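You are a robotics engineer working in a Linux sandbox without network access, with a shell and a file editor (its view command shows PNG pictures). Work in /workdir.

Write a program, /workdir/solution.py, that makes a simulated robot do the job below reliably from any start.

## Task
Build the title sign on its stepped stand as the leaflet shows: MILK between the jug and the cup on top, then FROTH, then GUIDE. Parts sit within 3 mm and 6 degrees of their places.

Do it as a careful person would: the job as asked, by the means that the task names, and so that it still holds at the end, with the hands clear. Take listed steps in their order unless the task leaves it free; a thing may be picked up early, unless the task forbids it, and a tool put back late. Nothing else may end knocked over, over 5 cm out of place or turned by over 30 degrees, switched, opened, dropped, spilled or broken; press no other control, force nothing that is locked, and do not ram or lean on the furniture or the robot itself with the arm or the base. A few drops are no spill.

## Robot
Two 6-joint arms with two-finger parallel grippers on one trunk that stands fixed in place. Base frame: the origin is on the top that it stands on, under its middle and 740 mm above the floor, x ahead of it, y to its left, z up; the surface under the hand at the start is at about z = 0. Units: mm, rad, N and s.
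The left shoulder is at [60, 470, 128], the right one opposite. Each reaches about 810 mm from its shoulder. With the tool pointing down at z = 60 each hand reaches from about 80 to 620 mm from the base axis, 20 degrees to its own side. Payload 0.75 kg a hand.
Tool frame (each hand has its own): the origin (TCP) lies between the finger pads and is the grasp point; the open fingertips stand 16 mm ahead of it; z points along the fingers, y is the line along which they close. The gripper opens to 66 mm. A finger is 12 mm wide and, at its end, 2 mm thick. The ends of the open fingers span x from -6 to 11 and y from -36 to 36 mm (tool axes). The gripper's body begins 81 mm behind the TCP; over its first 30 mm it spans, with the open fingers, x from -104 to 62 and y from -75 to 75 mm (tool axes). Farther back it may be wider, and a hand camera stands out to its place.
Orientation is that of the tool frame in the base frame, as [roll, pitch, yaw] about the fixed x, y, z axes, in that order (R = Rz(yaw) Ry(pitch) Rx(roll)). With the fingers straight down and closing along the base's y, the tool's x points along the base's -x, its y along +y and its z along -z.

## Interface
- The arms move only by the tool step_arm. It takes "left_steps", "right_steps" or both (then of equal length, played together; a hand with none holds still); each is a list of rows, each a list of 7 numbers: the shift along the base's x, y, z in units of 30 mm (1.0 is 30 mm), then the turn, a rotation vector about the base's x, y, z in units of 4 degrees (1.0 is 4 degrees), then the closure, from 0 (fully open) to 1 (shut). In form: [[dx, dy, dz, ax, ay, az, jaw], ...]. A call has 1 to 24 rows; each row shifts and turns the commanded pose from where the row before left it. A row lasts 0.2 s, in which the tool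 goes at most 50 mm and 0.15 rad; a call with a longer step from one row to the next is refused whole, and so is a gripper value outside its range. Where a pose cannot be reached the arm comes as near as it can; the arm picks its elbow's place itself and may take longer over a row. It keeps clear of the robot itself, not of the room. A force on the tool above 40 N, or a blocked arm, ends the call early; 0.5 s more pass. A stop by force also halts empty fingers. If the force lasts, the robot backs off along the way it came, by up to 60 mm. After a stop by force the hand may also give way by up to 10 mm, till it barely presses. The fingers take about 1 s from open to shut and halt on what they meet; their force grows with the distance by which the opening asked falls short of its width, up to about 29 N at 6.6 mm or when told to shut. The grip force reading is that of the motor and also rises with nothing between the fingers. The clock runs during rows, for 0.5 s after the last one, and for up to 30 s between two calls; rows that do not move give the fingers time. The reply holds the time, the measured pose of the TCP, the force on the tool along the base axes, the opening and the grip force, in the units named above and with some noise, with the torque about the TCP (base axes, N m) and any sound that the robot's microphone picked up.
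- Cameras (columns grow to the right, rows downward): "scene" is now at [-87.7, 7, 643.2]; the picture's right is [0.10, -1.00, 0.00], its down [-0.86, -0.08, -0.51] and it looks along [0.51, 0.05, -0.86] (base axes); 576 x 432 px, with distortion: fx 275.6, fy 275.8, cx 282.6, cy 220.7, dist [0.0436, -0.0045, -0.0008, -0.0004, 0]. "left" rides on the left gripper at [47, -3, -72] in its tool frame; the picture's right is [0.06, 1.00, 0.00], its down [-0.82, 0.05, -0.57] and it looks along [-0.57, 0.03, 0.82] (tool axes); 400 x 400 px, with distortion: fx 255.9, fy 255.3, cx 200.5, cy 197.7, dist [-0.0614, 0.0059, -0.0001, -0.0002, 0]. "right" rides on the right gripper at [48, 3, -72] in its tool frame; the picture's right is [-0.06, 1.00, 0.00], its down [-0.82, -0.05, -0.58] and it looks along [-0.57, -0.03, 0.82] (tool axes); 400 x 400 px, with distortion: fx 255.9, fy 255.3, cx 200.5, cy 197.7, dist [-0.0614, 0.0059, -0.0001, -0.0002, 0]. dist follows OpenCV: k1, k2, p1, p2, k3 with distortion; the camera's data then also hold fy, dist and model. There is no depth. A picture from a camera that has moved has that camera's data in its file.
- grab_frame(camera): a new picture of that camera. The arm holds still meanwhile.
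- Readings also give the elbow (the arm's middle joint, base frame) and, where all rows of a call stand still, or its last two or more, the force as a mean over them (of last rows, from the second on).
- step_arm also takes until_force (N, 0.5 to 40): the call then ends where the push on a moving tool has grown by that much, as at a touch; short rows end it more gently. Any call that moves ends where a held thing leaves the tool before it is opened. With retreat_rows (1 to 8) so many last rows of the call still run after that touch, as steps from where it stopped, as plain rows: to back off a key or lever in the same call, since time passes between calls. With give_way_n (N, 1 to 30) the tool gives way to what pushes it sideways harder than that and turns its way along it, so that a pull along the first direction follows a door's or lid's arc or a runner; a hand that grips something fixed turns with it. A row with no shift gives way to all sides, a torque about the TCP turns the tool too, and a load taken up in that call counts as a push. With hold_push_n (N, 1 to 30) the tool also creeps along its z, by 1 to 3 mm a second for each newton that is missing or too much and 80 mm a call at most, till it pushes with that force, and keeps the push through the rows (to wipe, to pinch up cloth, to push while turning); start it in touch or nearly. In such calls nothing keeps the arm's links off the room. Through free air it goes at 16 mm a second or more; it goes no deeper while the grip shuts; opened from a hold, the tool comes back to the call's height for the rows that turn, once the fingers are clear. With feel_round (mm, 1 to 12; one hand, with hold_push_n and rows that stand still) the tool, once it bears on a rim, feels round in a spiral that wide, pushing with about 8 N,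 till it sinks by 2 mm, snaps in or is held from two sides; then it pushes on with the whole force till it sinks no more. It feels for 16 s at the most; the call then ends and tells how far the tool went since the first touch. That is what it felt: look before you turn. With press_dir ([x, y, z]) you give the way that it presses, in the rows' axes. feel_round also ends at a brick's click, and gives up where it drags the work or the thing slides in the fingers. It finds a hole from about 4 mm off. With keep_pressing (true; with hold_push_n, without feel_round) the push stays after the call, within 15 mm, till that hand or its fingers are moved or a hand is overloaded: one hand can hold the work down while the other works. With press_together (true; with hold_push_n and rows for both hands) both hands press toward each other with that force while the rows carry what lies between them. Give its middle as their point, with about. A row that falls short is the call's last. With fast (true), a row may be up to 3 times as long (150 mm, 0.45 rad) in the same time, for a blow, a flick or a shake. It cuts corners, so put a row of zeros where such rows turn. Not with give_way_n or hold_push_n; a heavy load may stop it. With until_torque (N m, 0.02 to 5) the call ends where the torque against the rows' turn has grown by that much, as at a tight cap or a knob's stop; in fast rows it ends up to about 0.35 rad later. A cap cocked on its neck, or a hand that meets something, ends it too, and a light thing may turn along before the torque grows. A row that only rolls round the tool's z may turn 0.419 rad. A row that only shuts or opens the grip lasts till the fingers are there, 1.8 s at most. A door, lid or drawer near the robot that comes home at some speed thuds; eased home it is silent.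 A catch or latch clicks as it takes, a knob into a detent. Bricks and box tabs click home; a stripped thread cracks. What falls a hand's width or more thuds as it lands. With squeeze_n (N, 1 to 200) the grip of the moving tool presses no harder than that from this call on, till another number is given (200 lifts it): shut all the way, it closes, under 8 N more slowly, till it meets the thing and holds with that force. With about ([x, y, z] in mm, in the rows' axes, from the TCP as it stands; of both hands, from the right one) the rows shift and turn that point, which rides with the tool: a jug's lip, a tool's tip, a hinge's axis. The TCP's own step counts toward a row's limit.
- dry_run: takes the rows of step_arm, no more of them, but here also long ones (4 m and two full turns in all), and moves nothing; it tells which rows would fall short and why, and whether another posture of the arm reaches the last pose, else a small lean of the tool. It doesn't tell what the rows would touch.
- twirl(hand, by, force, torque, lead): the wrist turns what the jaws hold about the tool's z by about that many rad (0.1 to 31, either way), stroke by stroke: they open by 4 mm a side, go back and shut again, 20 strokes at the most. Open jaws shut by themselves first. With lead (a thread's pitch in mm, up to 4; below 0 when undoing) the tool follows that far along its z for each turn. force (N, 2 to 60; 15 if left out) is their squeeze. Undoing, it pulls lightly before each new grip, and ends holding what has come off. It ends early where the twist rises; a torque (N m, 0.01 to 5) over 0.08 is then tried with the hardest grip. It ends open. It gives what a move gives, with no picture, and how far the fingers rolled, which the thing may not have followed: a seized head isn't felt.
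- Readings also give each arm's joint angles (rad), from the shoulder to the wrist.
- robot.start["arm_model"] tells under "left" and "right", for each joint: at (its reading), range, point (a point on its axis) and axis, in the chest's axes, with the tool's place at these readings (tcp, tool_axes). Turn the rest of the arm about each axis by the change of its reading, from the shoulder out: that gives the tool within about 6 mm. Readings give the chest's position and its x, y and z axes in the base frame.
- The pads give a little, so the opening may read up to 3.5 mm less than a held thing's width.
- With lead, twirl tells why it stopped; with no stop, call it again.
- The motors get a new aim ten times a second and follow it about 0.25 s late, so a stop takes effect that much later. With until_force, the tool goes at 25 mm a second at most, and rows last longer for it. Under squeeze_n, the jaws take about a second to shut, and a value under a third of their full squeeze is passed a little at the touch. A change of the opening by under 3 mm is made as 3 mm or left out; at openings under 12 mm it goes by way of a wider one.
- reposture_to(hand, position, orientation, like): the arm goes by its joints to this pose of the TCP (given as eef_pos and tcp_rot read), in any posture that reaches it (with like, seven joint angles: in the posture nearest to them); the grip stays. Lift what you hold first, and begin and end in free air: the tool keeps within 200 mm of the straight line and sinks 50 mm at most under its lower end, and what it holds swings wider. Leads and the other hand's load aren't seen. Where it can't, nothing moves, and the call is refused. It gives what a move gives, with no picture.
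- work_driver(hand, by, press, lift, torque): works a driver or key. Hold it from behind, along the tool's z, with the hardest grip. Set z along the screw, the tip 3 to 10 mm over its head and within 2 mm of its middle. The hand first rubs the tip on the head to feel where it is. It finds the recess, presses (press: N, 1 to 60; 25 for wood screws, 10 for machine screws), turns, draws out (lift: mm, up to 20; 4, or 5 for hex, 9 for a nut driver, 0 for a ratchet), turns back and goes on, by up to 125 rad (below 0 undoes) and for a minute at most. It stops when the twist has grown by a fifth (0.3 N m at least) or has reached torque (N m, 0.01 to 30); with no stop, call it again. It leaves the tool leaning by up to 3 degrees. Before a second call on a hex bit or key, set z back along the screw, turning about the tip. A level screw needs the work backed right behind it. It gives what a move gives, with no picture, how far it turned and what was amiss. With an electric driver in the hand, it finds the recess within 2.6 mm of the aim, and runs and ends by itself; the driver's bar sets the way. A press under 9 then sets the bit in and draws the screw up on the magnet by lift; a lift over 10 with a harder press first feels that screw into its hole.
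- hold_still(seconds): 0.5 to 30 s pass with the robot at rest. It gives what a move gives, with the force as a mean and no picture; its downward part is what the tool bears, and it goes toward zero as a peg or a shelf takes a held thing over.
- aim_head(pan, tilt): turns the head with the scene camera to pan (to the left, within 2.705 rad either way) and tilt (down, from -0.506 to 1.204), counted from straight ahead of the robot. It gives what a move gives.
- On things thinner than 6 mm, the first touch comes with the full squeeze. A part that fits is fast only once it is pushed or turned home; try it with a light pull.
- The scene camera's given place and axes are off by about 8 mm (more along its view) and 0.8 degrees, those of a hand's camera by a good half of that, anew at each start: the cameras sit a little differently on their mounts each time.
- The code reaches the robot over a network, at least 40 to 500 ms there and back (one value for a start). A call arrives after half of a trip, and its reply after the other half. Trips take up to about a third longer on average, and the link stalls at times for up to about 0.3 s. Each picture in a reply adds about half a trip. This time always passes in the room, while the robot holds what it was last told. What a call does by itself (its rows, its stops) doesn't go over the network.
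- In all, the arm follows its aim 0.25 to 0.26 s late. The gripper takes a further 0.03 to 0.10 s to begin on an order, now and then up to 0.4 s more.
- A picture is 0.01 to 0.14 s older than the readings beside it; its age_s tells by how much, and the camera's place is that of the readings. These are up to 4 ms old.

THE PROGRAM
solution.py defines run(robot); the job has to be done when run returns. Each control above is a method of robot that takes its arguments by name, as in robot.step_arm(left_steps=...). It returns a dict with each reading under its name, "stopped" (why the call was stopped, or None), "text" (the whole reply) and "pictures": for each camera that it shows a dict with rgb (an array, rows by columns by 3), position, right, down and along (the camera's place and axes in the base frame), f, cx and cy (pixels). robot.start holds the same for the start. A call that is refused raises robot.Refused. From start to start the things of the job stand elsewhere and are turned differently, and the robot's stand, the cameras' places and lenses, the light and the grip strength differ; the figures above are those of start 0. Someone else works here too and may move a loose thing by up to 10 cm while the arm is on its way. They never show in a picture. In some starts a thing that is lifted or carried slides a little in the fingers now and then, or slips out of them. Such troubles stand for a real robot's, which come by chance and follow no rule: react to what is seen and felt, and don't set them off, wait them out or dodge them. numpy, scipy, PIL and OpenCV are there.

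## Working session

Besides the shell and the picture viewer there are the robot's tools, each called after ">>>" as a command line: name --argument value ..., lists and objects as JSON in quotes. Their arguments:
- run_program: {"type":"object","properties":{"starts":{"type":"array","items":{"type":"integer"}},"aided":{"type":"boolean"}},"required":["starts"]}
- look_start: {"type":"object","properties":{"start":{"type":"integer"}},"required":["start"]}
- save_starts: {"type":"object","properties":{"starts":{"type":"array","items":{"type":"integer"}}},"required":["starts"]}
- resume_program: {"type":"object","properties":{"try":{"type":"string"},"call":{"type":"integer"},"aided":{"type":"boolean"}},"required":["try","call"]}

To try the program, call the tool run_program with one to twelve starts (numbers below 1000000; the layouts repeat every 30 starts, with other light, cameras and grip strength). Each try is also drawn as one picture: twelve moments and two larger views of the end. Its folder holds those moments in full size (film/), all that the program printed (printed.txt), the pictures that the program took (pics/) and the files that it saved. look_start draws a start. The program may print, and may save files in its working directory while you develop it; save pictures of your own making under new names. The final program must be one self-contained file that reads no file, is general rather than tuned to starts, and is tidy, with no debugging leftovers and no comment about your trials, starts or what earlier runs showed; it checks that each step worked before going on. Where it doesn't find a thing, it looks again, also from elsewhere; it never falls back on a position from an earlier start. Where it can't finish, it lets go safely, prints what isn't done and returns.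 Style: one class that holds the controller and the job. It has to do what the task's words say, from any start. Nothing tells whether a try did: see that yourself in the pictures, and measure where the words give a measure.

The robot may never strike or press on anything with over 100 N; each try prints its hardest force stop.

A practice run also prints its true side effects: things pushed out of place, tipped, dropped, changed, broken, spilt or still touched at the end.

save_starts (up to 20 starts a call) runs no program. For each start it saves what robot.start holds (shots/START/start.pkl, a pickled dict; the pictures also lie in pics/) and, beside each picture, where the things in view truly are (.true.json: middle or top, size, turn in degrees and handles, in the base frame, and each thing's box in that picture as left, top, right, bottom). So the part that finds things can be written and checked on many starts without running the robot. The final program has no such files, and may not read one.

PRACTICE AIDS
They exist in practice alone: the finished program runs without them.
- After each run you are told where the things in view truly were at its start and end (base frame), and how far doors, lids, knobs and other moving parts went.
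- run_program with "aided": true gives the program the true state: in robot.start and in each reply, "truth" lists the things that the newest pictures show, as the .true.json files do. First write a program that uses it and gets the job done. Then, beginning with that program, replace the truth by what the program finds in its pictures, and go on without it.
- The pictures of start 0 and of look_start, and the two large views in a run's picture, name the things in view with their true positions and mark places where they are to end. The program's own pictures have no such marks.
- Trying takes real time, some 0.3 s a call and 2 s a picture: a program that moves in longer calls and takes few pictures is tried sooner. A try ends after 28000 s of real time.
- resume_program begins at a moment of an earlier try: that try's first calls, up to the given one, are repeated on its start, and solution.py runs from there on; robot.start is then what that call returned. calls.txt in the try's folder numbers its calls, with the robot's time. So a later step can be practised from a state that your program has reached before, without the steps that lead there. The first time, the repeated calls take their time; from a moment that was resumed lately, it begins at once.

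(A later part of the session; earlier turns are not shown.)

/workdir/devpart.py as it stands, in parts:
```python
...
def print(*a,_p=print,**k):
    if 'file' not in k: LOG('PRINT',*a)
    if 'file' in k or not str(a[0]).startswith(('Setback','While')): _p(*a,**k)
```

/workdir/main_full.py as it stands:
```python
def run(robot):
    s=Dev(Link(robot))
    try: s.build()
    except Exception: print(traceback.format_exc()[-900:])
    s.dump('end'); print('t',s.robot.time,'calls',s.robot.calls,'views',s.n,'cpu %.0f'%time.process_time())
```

>>> run_program --starts '[241,271,233,234,212,213,214,216,217,219,220,222]'

```text
start 241: the program ran to its end; ended at 1250 s after 717 calls; force stops 0; side effects: none; picture: runs/031_start241/film.png
truly, at the start (base frame, mm): stepped sign stand middle [427.0, -98.0, 59.0], turned -92.0 degrees; five-slot rail middle [215.0, 70.0, 8.0], turned -90.0 degrees; letter g middle [384.0, 149.0, 37.0], turned -94.0 degrees; letter u middle [392.0, -345.0, 38.0], turned -86.0 degrees; letter i middle [331.0, 199.0, 38.0], turned -94.0 degrees; letter d middle [394.0, 287.0, 38.0], turned -94.0 degrees; letter e middle [390.0, 241.0, 38.0], turned -94.0 degrees; five-slot rail middle [117.0, -104.0, 8.0], turned -101.0 degrees; letter f middle [387.0, 195.0, 38.0], turned -94.0 degrees; letter o middle [451.0, -387.0, 37.0], turned -86.0 degrees; letter t middle [389.0, -299.0, 38.0], turned -86.0 degrees; letter h middle [338.0, 291.0, 38.0], turned -94.0 degrees; six-slot rail middle [296.0, -124.0, 8.0], turned -93.0 degrees; wooden jug picture middle [244.0, -264.0, 29.0], turned 104.0 degrees; letter m middle [448.0, -341.0, 38.0], turned -86.0 degrees; letter i middle [334.0, 245.0, 38.0], turned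 -94.0 degrees
truly, at the end (base frame, mm): stepped sign stand middle [427.0, -98.0, 59.0], turned -92.0 degrees; five-slot rail middle [422.0, -98.0, 68.0], turned -92.0 degrees; letter g middle [372.0, -14.0, 47.0], turned -92.0 degrees; letter u middle [371.0, -55.0, 48.0], turned -92.0 degrees; letter i middle [369.0, -96.0, 48.0], turned -92.0 degrees; letter d middle [368.0, -137.0, 48.0], turned -92.0 degrees; letter e middle [367.0, -177.0, 48.0], turned -92.0 degrees; five-slot rail middle [369.0, -96.0, 22.0], turned -92.0 degrees; letter f middle [425.0, -16.0, 94.0], turned -91.0 degrees; letter r middle [423.0, -57.0, 94.0], turned -92.0 degrees; letter o middle [422.0, -98.0, 93.0], turned -91.0 degrees; letter t middle [421.0, -139.0, 94.0], turned -92.0 degrees; letter h middle [420.0, -180.0, 94.0], turned -92.0 degrees; six-slot rail middle [474.0, -100.0, 114.0], turned -92.0 degrees; wooden jug picture middle [477.0, 3.0, 140.0], turned -92.0 degrees; letter m middle [476.0, -38.0, 140.0], turned -92.0 degrees
The sign is built.

start 271: the program ran to its end; ended at 1287 s after 686 calls; force stops 0; side effects: none; picture: runs/031_start271/film.png
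truly, at the start (base frame, mm): stepped sign stand middle [426.0, -98.0, 59.0], turned -92.0 degrees; five-slot rail middle [215.0, 70.0, 8.0], turned -90.0 degrees; letter g middle [384.0, 149.0, 37.0], turned -94.0 degrees; letter u middle [392.0, -345.0, 38.0], turned -86.0 degrees; letter i middle [331.0, 199.0, 38.0], turned -94.0 degrees; letter d middle [394.0, 287.0, 38.0], turned -94.0 degrees; letter e middle [390.0, 241.0, 38.0], turned -94.0 degrees; five-slot rail middle [117.0, -104.0, 8.0], turned -101.0 degrees; letter f middle [387.0, 195.0, 38.0], turned -94.0 degrees; letter r middle [411.0, -508.0, 29.0], turned -136.0 degrees; letter o middle [451.0, -387.0, 37.0], turned -86.0 degrees; letter t middle [389.0, -299.0, 38.0], turned -86.0 degrees; letter h middle [338.0, 291.0, 38.0], turned -94.0 degrees; six-slot rail middle [296.0, -124.0, 8.0], turned -93.0 degrees; wooden jug picture middle [244.0, -264.0, 29.0], turned 104.0 degrees; letter m middle [448.0, -341.0, 38.0], turned -86.0 degrees
truly, at the end (base frame, mm): stepped sign stand middle [427.0, -98.0, 59.0], turned -92.0 degrees; five-slot rail middle [422.0, -98.0, 68.0], turned -92.0 degrees; letter g middle [373.0, -14.0, 47.0], turned -92.0 degrees; letter u middle [372.0, -54.0, 48.0], turned -92.0 degrees; letter i middle [370.0, -95.0, 48.0], turned -92.0 degrees; letter d middle [369.0, -136.0, 48.0], turned -92.0 degrees; letter e middle [368.0, -177.0, 48.0], turned -92.0 degrees; five-slot rail middle [370.0, -95.0, 22.0], turned -92.0 degrees; letter f middle [425.0, -16.0, 94.0], turned -92.0 degrees; letter r middle [423.0, -57.0, 94.0], turned -92.0 degrees; letter o middle [422.0, -98.0, 93.0], turned -92.0 degrees; letter t middle [421.0, -139.0, 94.0], turned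 -92.0 degrees; letter h middle [419.0, -180.0, 94.0], turned -92.0 degrees; six-slot rail middle [474.0, -100.0, 114.0], turned -92.0 degrees; wooden jug picture middle [477.0, 3.0, 140.0], turned -92.0 degrees; letter m middle [476.0, -38.0, 140.0], turned -92.0 degrees
The sign is built.

start 233: the program ran to its end; ended at 1413 s after 753 calls; force stops 0; side effects: none; picture: runs/031_start233/film.png
truly, at the start (base frame, mm): stepped sign stand middle [396.0, -79.0, 59.0], turned -84.0 degrees; five-slot rail middle [116.0, -158.0, 8.0], turned 70.0 degrees; letter g middle [361.0, 124.0, 37.0], turned -119.0 degrees; letter u middle [437.0, -318.0, 38.0], turned -98.0 degrees; letter i middle [334.0, 191.0, 38.0], turned -119.0 degrees; letter d middle [428.0, 245.0, 38.0], turned -119.0 degrees; letter e middle [406.0, 204.0, 38.0], turned -119.0 degrees; five-slot rail middle [217.0, -228.0, 8.0], turned -93.0 degrees; letter f middle [384.0, 164.0, 38.0], turned -119.0 degrees; letter t middle [443.0, -273.0, 38.0], turned -98.0 degrees; letter h middle [379.0, 272.0, 38.0], turned -119.0 degrees; six-slot rail middle [275.0, -90.0, 8.0], turned -90.0 degrees; wooden jug picture middle [627.0, -408.0, 29.0], turned 92.0 degrees; letter m middle [492.0, -326.0, 38.0], turned -98.0 degrees; letter i middle [357.0, 232.0, 38.0], turned -119.0 degrees; letter l middle [498.0, -280.0, 38.0], turned -98.0 degrees
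truly, at the end (base frame, mm): stepped sign stand middle [396.0, -79.0, 59.0], turned -84.0 degrees; five-slot rail middle [339.0, -85.0, 22.0], turned 96.0 degrees; letter g middle [331.0, -4.0, 47.0], turned -84.0 degrees; letter u middle [335.0, -45.0, 48.0], turned -84.0 degrees; letter i middle [441.0, -54.0, 140.0], turned -84.0 degrees; letter d middle [343.0, -127.0, 48.0], turned -84.0 degrees; letter e middle [347.0, -167.0, 48.0], turned -84.0 degrees; five-slot rail middle [392.0, -80.0, 68.0], turned -84.0 degrees; letter f middle [384.0, 2.0, 94.0], turned -84.0 degrees; letter r middle [387.0, -39.0, 94.0], turned -85.0 degrees; letter o middle [392.0, -79.0, 93.0], turned -84.0 degrees; letter t middle [396.0, -120.0, 94.0], turned 96.0 degrees; letter h middle [400.0, -161.0, 94.0], turned -84.0 degrees; six-slot rail middle [443.0, -74.0, 114.0], turned -84.0 degrees; wooden jug picture middle [433.0, 28.0, 140.0], turned -84.0 degrees; letter m middle [437.0, -13.0, 140.0], turned -84.0 degrees
Setback: the T is not to be seen in its place
The sign is built.

start 234: the program ran to its end; ended at 1254 s after 838 calls; force stops 0; side effects: none; picture: runs/031_start234/film.png
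truly, at the start (base frame, mm): stepped sign stand middle [257.0, 57.0, 59.0], turned -94.0 degrees; five-slot rail middle [111.0, 123.0, 8.0], turned 85.0 degrees; letter g middle [354.0, 314.0, 37.0], turned -63.0 degrees; letter u middle [226.0, -182.0, 38.0], turned -92.0 degrees; letter i middle [283.0, 330.0, 38.0], turned -63.0 degrees; letter d middle [291.0, 437.0, 38.0], turned -63.0 degrees; letter e middle [312.0, 396.0, 38.0], turned -63.0 degrees; five-slot rail middle [34.0, -203.0, 8.0], turned 63.0 degrees; letter f middle [333.0, 355.0, 38.0], turned -63.0 degrees; letter r middle [292.0, -356.0, 6.0], turned 3.0 degrees; letter o middle [280.0, -230.0, 37.0], turned -92.0 degrees; letter t middle [227.0, -136.0, 38.0], turned -92.0 degrees; letter h middle [241.0, 412.0, 38.0], turned -63.0 degrees; six-slot rail middle [-28.0, 231.0, 8.0], turned 94.0 degrees; wooden jug picture middle [375.0, -283.0, 29.0], turned -7.0 degrees; letter m middle [282.0, -184.0, 38.0], turned -92.0 degrees
truly, at the end (base frame, mm): stepped sign stand middle [257.0, 57.0, 59.0], turned -94.0 degrees; five-slot rail middle [200.0, 62.0, 22.0], turned 85.0 degrees; letter g middle [207.0, 143.0, 47.0], turned -94.0 degrees; letter u middle [203.0, 103.0, 48.0], turned -95.0 degrees; letter i middle [200.0, 62.0, 48.0], turned -95.0 degrees; letter d middle [197.0, 21.0, 48.0], turned -95.0 degrees; letter e middle [194.0, -19.0, 48.0], turned -94.0 degrees; five-slot rail middle [252.0, 58.0, 68.0], turned 86.0 degrees; letter f middle [258.0, 139.0, 94.0], turned -94.0 degrees; letter r middle [255.0, 99.0, 94.0], turned -94.0 degrees; letter o middle [252.0, 58.0, 93.0], turned -95.0 degrees; letter t middle [248.0, 17.0, 94.0], turned -95.0 degrees; letter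 h middle [245.0, -24.0, 94.0], turned -94.0 degrees; six-slot rail middle [304.0, 54.0, 114.0], turned 86.0 degrees; wooden jug picture middle [312.0, 156.0, 140.0], turned -95.0 degrees; letter m middle [309.0, 115.0, 140.0], turned -94.0 degrees
Setback: the T does not sit right
The sign is built.

start 212: the program ran to its end; ended at 1206 s after 659 calls; force stops 0; side effects: none; picture: runs/031_start212/film.png
truly, at the start (base frame, mm): stepped sign stand middle [405.0, -23.0, 59.0], turned -86.0 degrees; five-slot rail middle [208.0, 124.0, 8.0], turned -87.0 degrees; letter g middle [462.0, 191.0, 37.0], turned -81.0 degrees; letter u middle [392.0, -291.0, 38.0], turned -86.0 degrees; letter i middle [399.0, 227.0, 38.0], turned -81.0 degrees; letter d middle [440.0, 327.0, 38.0], turned -81.0 degrees; letter e middle [447.0, 282.0, 38.0], turned -81.0 degrees; five-slot rail middle [111.0, -20.0, 8.0], turned 74.0 degrees; letter f middle [454.0, 236.0, 38.0], turned -81.0 degrees; letter r middle [325.0, -448.0, 29.0], turned -33.0 degrees; letter o middle [451.0, -332.0, 37.0], turned -86.0 degrees; letter t middle [388.0, -245.0, 38.0], turned -86.0 degrees; letter h middle [384.0, 318.0, 38.0], turned -81.0 degrees; six-slot rail middle [275.0, -3.0, 8.0], turned 87.0 degrees; wooden jug picture middle [159.0, -298.0, 29.0], turned 67.0 degrees; letter m middle [448.0, -286.0, 38.0], turned -86.0 degrees
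truly, at the end (base frame, mm): stepped sign stand middle [405.0, -23.0, 59.0], turned -86.0 degrees; five-slot rail middle [401.0, -24.0, 68.0], turned 94.0 degrees; letter g middle [342.0, 53.0, 47.0], turned -86.0 degrees; letter u middle [345.0, 13.0, 48.0], turned -86.0 degrees; letter i middle [451.0, 0.0, 140.0], turned -85.0 degrees; letter d middle [351.0, -70.0, 48.0], turned -84.0 degrees; letter e middle [355.0, -111.0, 48.0], turned -85.0 degrees; five-slot rail middle [348.0, -28.0, 22.0], turned 94.0 degrees; letter f middle [394.0, 58.0, 94.0], turned -86.0 degrees; letter r middle [397.0, 17.0, 94.0], turned -85.0 degrees; letter o middle [401.0, -24.0, 93.0], turned -86.0 degrees; letter t middle [404.0, -65.0, 94.0], turned -85.0 degrees; letter h middle [407.0, -106.0, 94.0], turned -85.0 degrees; six-slot rail middle [452.0, -20.0, 114.0], turned 94.0 degrees; wooden jug picture middle [444.0, 82.0, 140.0], turned -86.0 degrees; letter m middle [447.0, 42.0, 140.0], turned -86.0 degrees
The sign is built.

start 213: the program ran to its end; ended at 1377 s after 656 calls; force stops 0; side effects: none; picture: runs/031_start213/film.png
truly, at the start (base frame, mm): stepped sign stand middle [399.0, 0.0, 59.0], turned -90.0 degrees; five-slot rail middle [141.0, 174.0, 8.0], turned -91.0 degrees; letter g middle [479.0, 220.0, 37.0], turned -120.0 degrees; letter u middle [401.0, -240.0, 38.0], turned -96.0 degrees; letter i middle [454.0, 288.0, 38.0], turned -120.0 degrees; letter d middle [548.0, 339.0, 38.0], turned -120.0 degrees; letter e middle [525.0, 299.0, 38.0], turned -120.0 degrees; five-slot rail middle [113.0, -215.0, 8.0], turned 133.0 degrees; letter f middle [502.0, 260.0, 38.0], turned -120.0 degrees; letter r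 middle [436.0, -419.0, 29.0], turned -93.0 degrees; letter o middle [452.0, -291.0, 37.0], turned -96.0 degrees; letter t middle [405.0, -194.0, 38.0], turned -96.0 degrees; letter h middle [499.0, 367.0, 38.0], turned -120.0 degrees; six-slot rail middle [281.0, -48.0, 8.0], turned -87.0 degrees; wooden jug picture middle [526.0, -350.0, 29.0], turned 114.0 degrees; letter m middle [456.0, -246.0, 38.0], turned -96.0 degrees
truly, at the end (base frame, mm): stepped sign stand middle [400.0, 1.0, 59.0], turned -90.0 degrees; five-slot rail middle [395.0, 1.0, 68.0], turned -90.0 degrees; letter g middle [343.0, 82.0, 47.0], turned -90.0 degrees; letter u middle [343.0, 42.0, 48.0], turned -90.0 degrees; letter i middle [343.0, 1.0, 48.0], turned -89.0 degrees; letter d middle [343.0, -41.0, 48.0], turned -90.0 degrees; letter e middle [343.0, -81.0, 48.0], turned -90.0 degrees; five-slot rail middle [343.0, 1.0, 22.0], turned 90.0 degrees; letter f middle [395.0, 82.0, 94.0], turned -90.0 degrees; letter r middle [395.0, 41.0, 94.0], turned -89.0 degrees; letter o middle [395.0, 1.0, 93.0], turned -90.0 degrees; letter t middle [395.0, -40.0, 94.0], turned -90.0 degrees; letter h middle [395.0, -82.0, 94.0], turned -88.0 degrees; six-slot rail middle [446.0, 2.0, 114.0], turned -90.0 degrees; wooden jug picture middle [446.0, 104.0, 140.0], turned -90.0 degrees; letter m middle [447.0, 63.0, 140.0], turned -90.0 degrees
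The sign is built.

start 214: the program ran to its end; ended at 1412 s after 735 calls; force stops 0; side effects: none; picture: runs/031_start214/film.png
truly, at the start (base frame, mm): stepped sign stand middle [393.0, -87.0, 59.0], turned -94.0 degrees; five-slot rail middle [296.0, 268.0, 8.0], turned -97.0 degrees; letter g middle [456.0, 131.0, 37.0], turned -79.0 degrees; letter u middle [342.0, -341.0, 38.0], turned -74.0 degrees; letter i middle [392.0, 165.0, 38.0], turned -79.0 degrees; letter d middle [429.0, 266.0, 38.0], turned -79.0 degrees; letter e middle [438.0, 221.0, 38.0], turned -79.0 degrees; five-slot rail middle [105.0, -247.0, 8.0], turned 136.0 degrees; letter f middle [447.0, 176.0, 38.0], turned -79.0 degrees; letter r middle [422.0, -475.0, 29.0], turned 19.0 degrees; letter o middle [408.0, -370.0, 37.0], turned -74.0 degrees; letter t middle [329.0, -296.0, 38.0], turned -74.0 degrees; letter h middle [374.0, 255.0, 38.0], turned -79.0 degrees; six-slot rail middle [186.0, 193.0, 8.0], turned -81.0 degrees; wooden jug picture middle [182.0, -384.0, 29.0], turned 25.0 degrees; letter m middle [396.0, -326.0, 38.0], turned -74.0 degrees
truly, at the end (base frame, mm): stepped sign stand middle [394.0, -87.0, 59.0], turned -94.0 degrees; five-slot rail middle [388.0, -87.0, 68.0], turned -94.0 degrees; letter g middle [342.0, -2.0, 47.0], turned -94.0 degrees; letter u middle [339.0, -42.0, 48.0], turned -94.0 degrees; letter i middle [336.0, -83.0, 48.0], turned -94.0 degrees; letter d middle [333.0, -124.0, 48.0], turned -94.0 degrees; letter e middle [330.0, -165.0, 48.0], turned -94.0 degrees; five-slot rail middle [336.0, -83.0, 22.0], turned 86.0 degrees; letter f middle [394.0, -6.0, 94.0], turned -94.0 degrees; letter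 r middle [391.0, -46.0, 94.0], turned -94.0 degrees; letter o middle [388.0, -87.0, 93.0], turned -94.0 degrees; letter t middle [385.0, -128.0, 94.0], turned -94.0 degrees; letter h middle [382.0, -169.0, 94.0], turned -94.0 degrees; six-slot rail middle [440.0, -90.0, 114.0], turned -94.0 degrees; wooden jug picture middle [448.0, 12.0, 140.0], turned -94.0 degrees; letter m middle [445.0, -29.0, 140.0], turned -94.0 degrees
The sign is built.

start 216: the program ran to its end; ended at 1079 s after 652 calls; force stops 0; side effects: none; picture: runs/031_start216/film.png
truly, at the start (base frame, mm): stepped sign stand middle [422.0, 6.0, 59.0], turned -86.0 degrees; five-slot rail middle [104.0, 188.0, 8.0], turned 129.0 degrees; letter g middle [493.0, 232.0, 37.0], turned -84.0 degrees; letter u middle [414.0, -243.0, 38.0], turned -90.0 degrees; letter i middle [432.0, 271.0, 38.0], turned -84.0 degrees; letter d middle [477.0, 369.0, 38.0], turned -84.0 degrees; letter e middle [482.0, 323.0, 38.0], turned -84.0 degrees; five-slot rail middle [152.0, -260.0, 8.0], turned -168.0 degrees; letter f middle [487.0, 278.0, 38.0], turned -84.0 degrees; letter r middle [546.0, -320.0, 29.0], turned -18.0 degrees; letter o middle [470.0, -288.0, 37.0], turned -90.0 degrees; letter t middle [414.0, -197.0, 38.0], turned -90.0 degrees; letter h middle [422.0, 363.0, 38.0], turned -84.0 degrees; six-slot rail middle [274.0, -35.0, 8.0], turned -100.0 degrees; wooden jug picture middle [279.0, -383.0, 29.0], turned 51.0 degrees; letter m middle [470.0, -242.0, 38.0], turned -90.0 degrees
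truly, at the end (base frame, mm): stepped sign stand middle [422.0, 6.0, 59.0], turned -86.0 degrees; five-slot rail middle [365.0, 1.0, 22.0], turned 94.0 degrees; letter g middle [360.0, 82.0, 47.0], turned -86.0 degrees; letter u middle [362.0, 42.0, 48.0], turned -86.0 degrees; letter i middle [365.0, 0.0, 48.0], turned -86.0 degrees; letter d middle [368.0, -41.0, 48.0], turned -86.0 degrees; letter e middle [372.0, -81.0, 48.0], turned -86.0 degrees; five-slot rail middle [417.0, 5.0, 68.0], turned 94.0 degrees; letter f middle [412.0, 86.0, 94.0], turned -85.0 degrees; letter r middle [414.0, 45.0, 94.0], turned -86.0 degrees; letter o middle [418.0, 5.0, 93.0], turned -86.0 degrees; letter t middle [420.0, -36.0, 94.0], turned -86.0 degrees; letter h middle [424.0, -77.0, 94.0], turned -86.0 degrees; six-slot rail middle [469.0, 9.0, 114.0], turned -86.0 degrees; wooden jug picture middle [462.0, 111.0, 140.0], turned -85.0 degrees; letter m middle [465.0, 70.0, 140.0], turned -85.0 degrees
The sign is built.

start 217: the program ran to its end; ended at 1172 s after 700 calls; force stops 0; side effects: none; picture: runs/031_start217/film.png
truly, at the start (base frame, mm): stepped sign stand middle [397.0, -92.0, 59.0], turned -90.0 degrees; five-slot rail middle [196.0, 199.0, 8.0], turned -65.0 degrees; letter g middle [479.0, 115.0, 37.0], turned -126.0 degrees; letter u middle [390.0, -331.0, 38.0], turned -88.0 degrees; letter i middle [461.0, 185.0, 38.0], turned -126.0 degrees; letter d middle [560.0, 227.0, 38.0], turned -126.0 degrees; letter e middle [533.0, 190.0, 38.0], turned -126.0 degrees; five-slot rail middle [135.0, -175.0, 8.0], turned 97.0 degrees; letter f middle [506.0, 152.0, 38.0], turned -126.0 degrees; letter r middle [450.0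, -421.0, 38.0], turned -88.0 degrees; letter o middle [448.0, -375.0, 37.0], turned -88.0 degrees; letter t middle [388.0, -285.0, 38.0], turned -88.0 degrees; letter h middle [515.0, 260.0, 38.0], turned -126.0 degrees; six-slot rail middle [269.0, -150.0, 8.0], turned -87.0 degrees; letter m middle [446.0, -329.0, 38.0], turned -88.0 degrees; letter i middle [488.0, 223.0, 38.0], turned -126.0 degrees
truly, at the end (base frame, mm): stepped sign stand middle [397.0, -92.0, 59.0], turned -90.0 degrees; five-slot rail middle [391.0, -92.0, 68.0], turned -90.0 degrees; letter g middle [340.0, -10.0, 47.0], turned -90.0 degrees; letter u middle [340.0, -51.0, 48.0], turned -90.0 degrees; letter i middle [339.0, -91.0, 48.0], turned -90.0 degrees; letter d middle [339.0, -133.0, 48.0], turned -90.0 degrees; letter e middle [340.0, -174.0, 48.0], turned -90.0 degrees; five-slot rail middle [339.0, -92.0, 22.0], turned 90.0 degrees; letter f middle [392.0, -10.0, 94.0], turned -90.0 degrees; letter r middle [391.0, -51.0, 94.0], turned -90.0 degrees; letter o middle [391.0, -92.0, 93.0], turned -90.0 degrees; letter t middle [391.0, -133.0, 94.0], turned -90.0 degrees; letter h middle [391.0, -174.0, 94.0], turned -90.0 degrees; six-slot rail middle [443.0, -91.0, 114.0], turned -90.0 degrees; wooden jug picture middle [443.0, 11.0, 140.0], turned -90.0 degrees; letter m middle [444.0, -30.0, 140.0], turned -90.0 degrees
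Setback: the rail5 is not where it was
The sign is built.

start 219: the program ran to its end; ended at 1208 s after 686 calls; force stops 0; side effects: none; picture: runs/031_start219/film.png
truly, at the start (base frame, mm): stepped sign stand middle [403.0, -55.0, 59.0], turned -91.0 degrees; five-slot rail middle [329.0, 257.0, 8.0], turned -96.0 degrees; letter g middle [495.0, 169.0, 37.0], turned -109.0 degrees; letter u middle [383.0, -286.0, 38.0], turned -94.0 degrees; letter i middle [458.0, 231.0, 38.0], turned -109.0 degrees; letter d middle [541.0, 299.0, 38.0], turned -109.0 degrees; letter e middle [526.0, 256.0, 38.0], turned -109.0 degrees; five-slot rail middle [139.0, -161.0, 8.0], turned 57.0 degrees; letter f middle [511.0, 212.0, 38.0], turned -109.0 degrees; letter r middle [554.0, -483.0, 29.0], turned -49.0 degrees; letter o middle [435.0, -335.0, 37.0], turned -94.0 degrees; letter t middle [386.0, -240.0, 38.0], turned -94.0 degrees; letter h middle [488.0, 318.0, 38.0], turned -109.0 degrees; six-slot rail middle [275.0, -40.0, 8.0], turned -90.0 degrees; wooden jug picture middle [329.0, -422.0, 29.0], turned -112.0 degrees; letter m middle [439.0, -290.0, 38.0], turned -94.0 degrees
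truly, at the end (base frame, mm): stepped sign stand middle [403.0, -55.0, 59.0], turned -91.0 degrees; five-slot rail middle [398.0, -55.0, 68.0], turned -91.0 degrees; letter g middle [347.0, 27.0, 47.0], turned -91.0 degrees; letter u middle [346.0, -14.0, 48.0], turned -91.0 degrees; letter i middle [345.0, -55.0, 48.0], turned -90.0 degrees; letter d middle [345.0, -96.0, 48.0], turned -90.0 degrees; letter e middle [344.0, -137.0, 48.0], turned -91.0 degrees; five-slot rail middle [345.0, -55.0, 22.0], turned 89.0 degrees; letter f middle [399.0, 27.0, 94.0], turned -90.0 degrees; letter r middle [399.0, -14.0, 94.0], turned -90.0 degrees; letter o middle [399.0, -55.0, 93.0], turned -91.0 degrees; letter t middle [398.0, -96.0, 94.0], turned -91.0 degrees; letter h middle [398.0, -137.0, 94.0], turned -91.0 degrees; six-slot rail middle [450.0, -56.0, 114.0], turned -91.0 degrees; wooden jug picture middle [451.0, 46.0, 140.0], turned -91.0 degrees; letter m middle [450.0, 6.0, 140.0], turned -91.0 degrees
The sign is built.

start 220: the program ran to its end; ended at 927 s after 678 calls; force stops 0; side effects: none; picture: runs/031_start220/film.png
truly, at the start (base frame, mm): stepped sign stand middle [308.0, 14.0, 59.0], turned -93.0 degrees; five-slot rail middle [125.0, 105.0, 8.0], turned 92.0 degrees; letter g middle [331.0, 255.0, 37.0], turned -79.0 degrees; letter u middle [318.0, -230.0, 38.0], turned -96.0 degrees; letter i middle [267.0, 289.0, 38.0], turned -79.0 degrees; letter d middle [304.0, 390.0, 38.0], turned -79.0 degrees; letter e middle [313.0, 345.0, 38.0], turned -79.0 degrees; five-slot rail middle [108.0, -288.0, 8.0], turned 162.0 degrees; letter f middle [322.0, 300.0, 38.0], turned -79.0 degrees; letter r middle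 [426.0, -425.0, 29.0], turned 111.0 degrees; letter o middle [369.0, -281.0, 37.0], turned -96.0 degrees; letter t middle [322.0, -184.0, 38.0], turned -96.0 degrees; letter h middle [249.0, 379.0, 38.0], turned -79.0 degrees; six-slot rail middle [184.0, 63.0, 8.0], turned -94.0 degrees; wooden jug picture middle [96.0, -103.0, 29.0], turned 53.0 degrees; letter m middle [373.0, -235.0, 38.0], turned -96.0 degrees
truly, at the end (base frame, mm): stepped sign stand middle [308.0, 14.0, 59.0], turned -93.0 degrees; five-slot rail middle [251.0, 16.0, 22.0], turned 87.0 degrees; letter g middle [255.0, 99.0, 47.0], turned -93.0 degrees; letter u middle [253.0, 58.0, 48.0], turned -93.0 degrees; letter i middle [356.0, 32.0, 140.0], turned -93.0 degrees; letter d middle [249.0, -25.0, 48.0], turned -93.0 degrees; letter e middle [247.0, -66.0, 48.0], turned -93.0 degrees; five-slot rail middle [303.0, 14.0, 68.0], turned -93.0 degrees; letter f middle [307.0, 95.0, 94.0], turned -93.0 degrees; letter r middle [304.0, 55.0, 94.0], turned -93.0 degrees; letter o middle [303.0, 14.0, 93.0], turned -93.0 degrees; letter t middle [301.0, -27.0, 94.0], turned -94.0 degrees; letter h middle [299.0, -69.0, 94.0], turned -93.0 degrees; six-slot rail middle [355.0, 12.0, 114.0], turned -93.0 degrees; wooden jug picture middle [360.0, 114.0, 140.0], turned -93.0 degrees; letter m middle [358.0, 73.0, 140.0], turned -93.0 degrees
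The sign is built.

start 222: the program ran to its end; ended at 1537 s after 902 calls; force stops 0; side effects: none; picture: runs/031_start222/film.png
truly, at the start (base frame, mm): stepped sign stand middle [408.0, -96.0, 59.0], turned -82.0 degrees; five-slot rail middle [164.0, 165.0, 8.0], turned -31.0 degrees; letter g middle [422.0, 162.0, 37.0], turned -99.0 degrees; letter u middle [302.0, -351.0, 38.0], turned -89.0 degrees; letter i middle [374.0, 216.0, 38.0], turned -99.0 degrees; letter d middle [443.0, 299.0, 38.0], turned -99.0 degrees; letter e middle [436.0, 253.0, 38.0], turned -99.0 degrees; five-slot rail middle [151.0, -110.0, 8.0], turned -100.0 degrees; letter f middle [429.0, 208.0, 38.0], turned -99.0 degrees; letter r middle [511.0, -363.0, 29.0], turned -26.0 degrees; letter o middle [359.0, -396.0, 37.0], turned -89.0 degrees; letter t middle [302.0, -305.0, 38.0], turned -89.0 degrees; letter h middle [388.0, 307.0, 38.0], turned -99.0 degrees; six-slot rail middle [245.0, -102.0, 8.0], turned -83.0 degrees; wooden jug picture middle [500.0, -294.0, 29.0], turned -36.0 degrees; letter m middle [358.0, -350.0, 38.0], turned -89.0 degrees
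truly, at the end (base frame, mm): stepped sign stand middle [408.0, -96.0, 59.0], turned -82.0 degrees; five-slot rail middle [403.0, -97.0, 68.0], turned -82.0 degrees; letter g middle [341.0, -23.0, 47.0], turned -82.0 degrees; letter u middle [347.0, -63.0, 48.0], turned -82.0 degrees; letter i middle [353.0, -104.0, 48.0], turned -81.0 degrees; letter d middle [358.0, -144.0, 48.0], turned -83.0 degrees; letter e middle [364.0, -185.0, 48.0], turned -82.0 degrees; five-slot rail middle [352.0, -104.0, 22.0], turned -82.0 degrees; letter f middle [392.0, -16.0, 94.0], turned -82.0 degrees; letter r middle [398.0, -56.0, 94.0], turned -82.0 degrees; letter o middle [404.0, -96.0, 93.0], turned -81.0 degrees; letter t middle [410.0, -137.0, 94.0], turned -82.0 degrees; letter h middle [415.0, -177.0, 94.0], turned -82.0 degrees; six-slot rail middle [455.0, -90.0, 114.0], turned -82.0 degrees; wooden jug picture middle [441.0, 11.0, 140.0], turned -82.0 degrees; letter m middle [446.0, -30.0, 140.0], turned -82.0 degrees
Setback: the E does not go into its slot
Setback: the E does not sit right
Setback: the E is not to be seen in its place
The sign is built.
```

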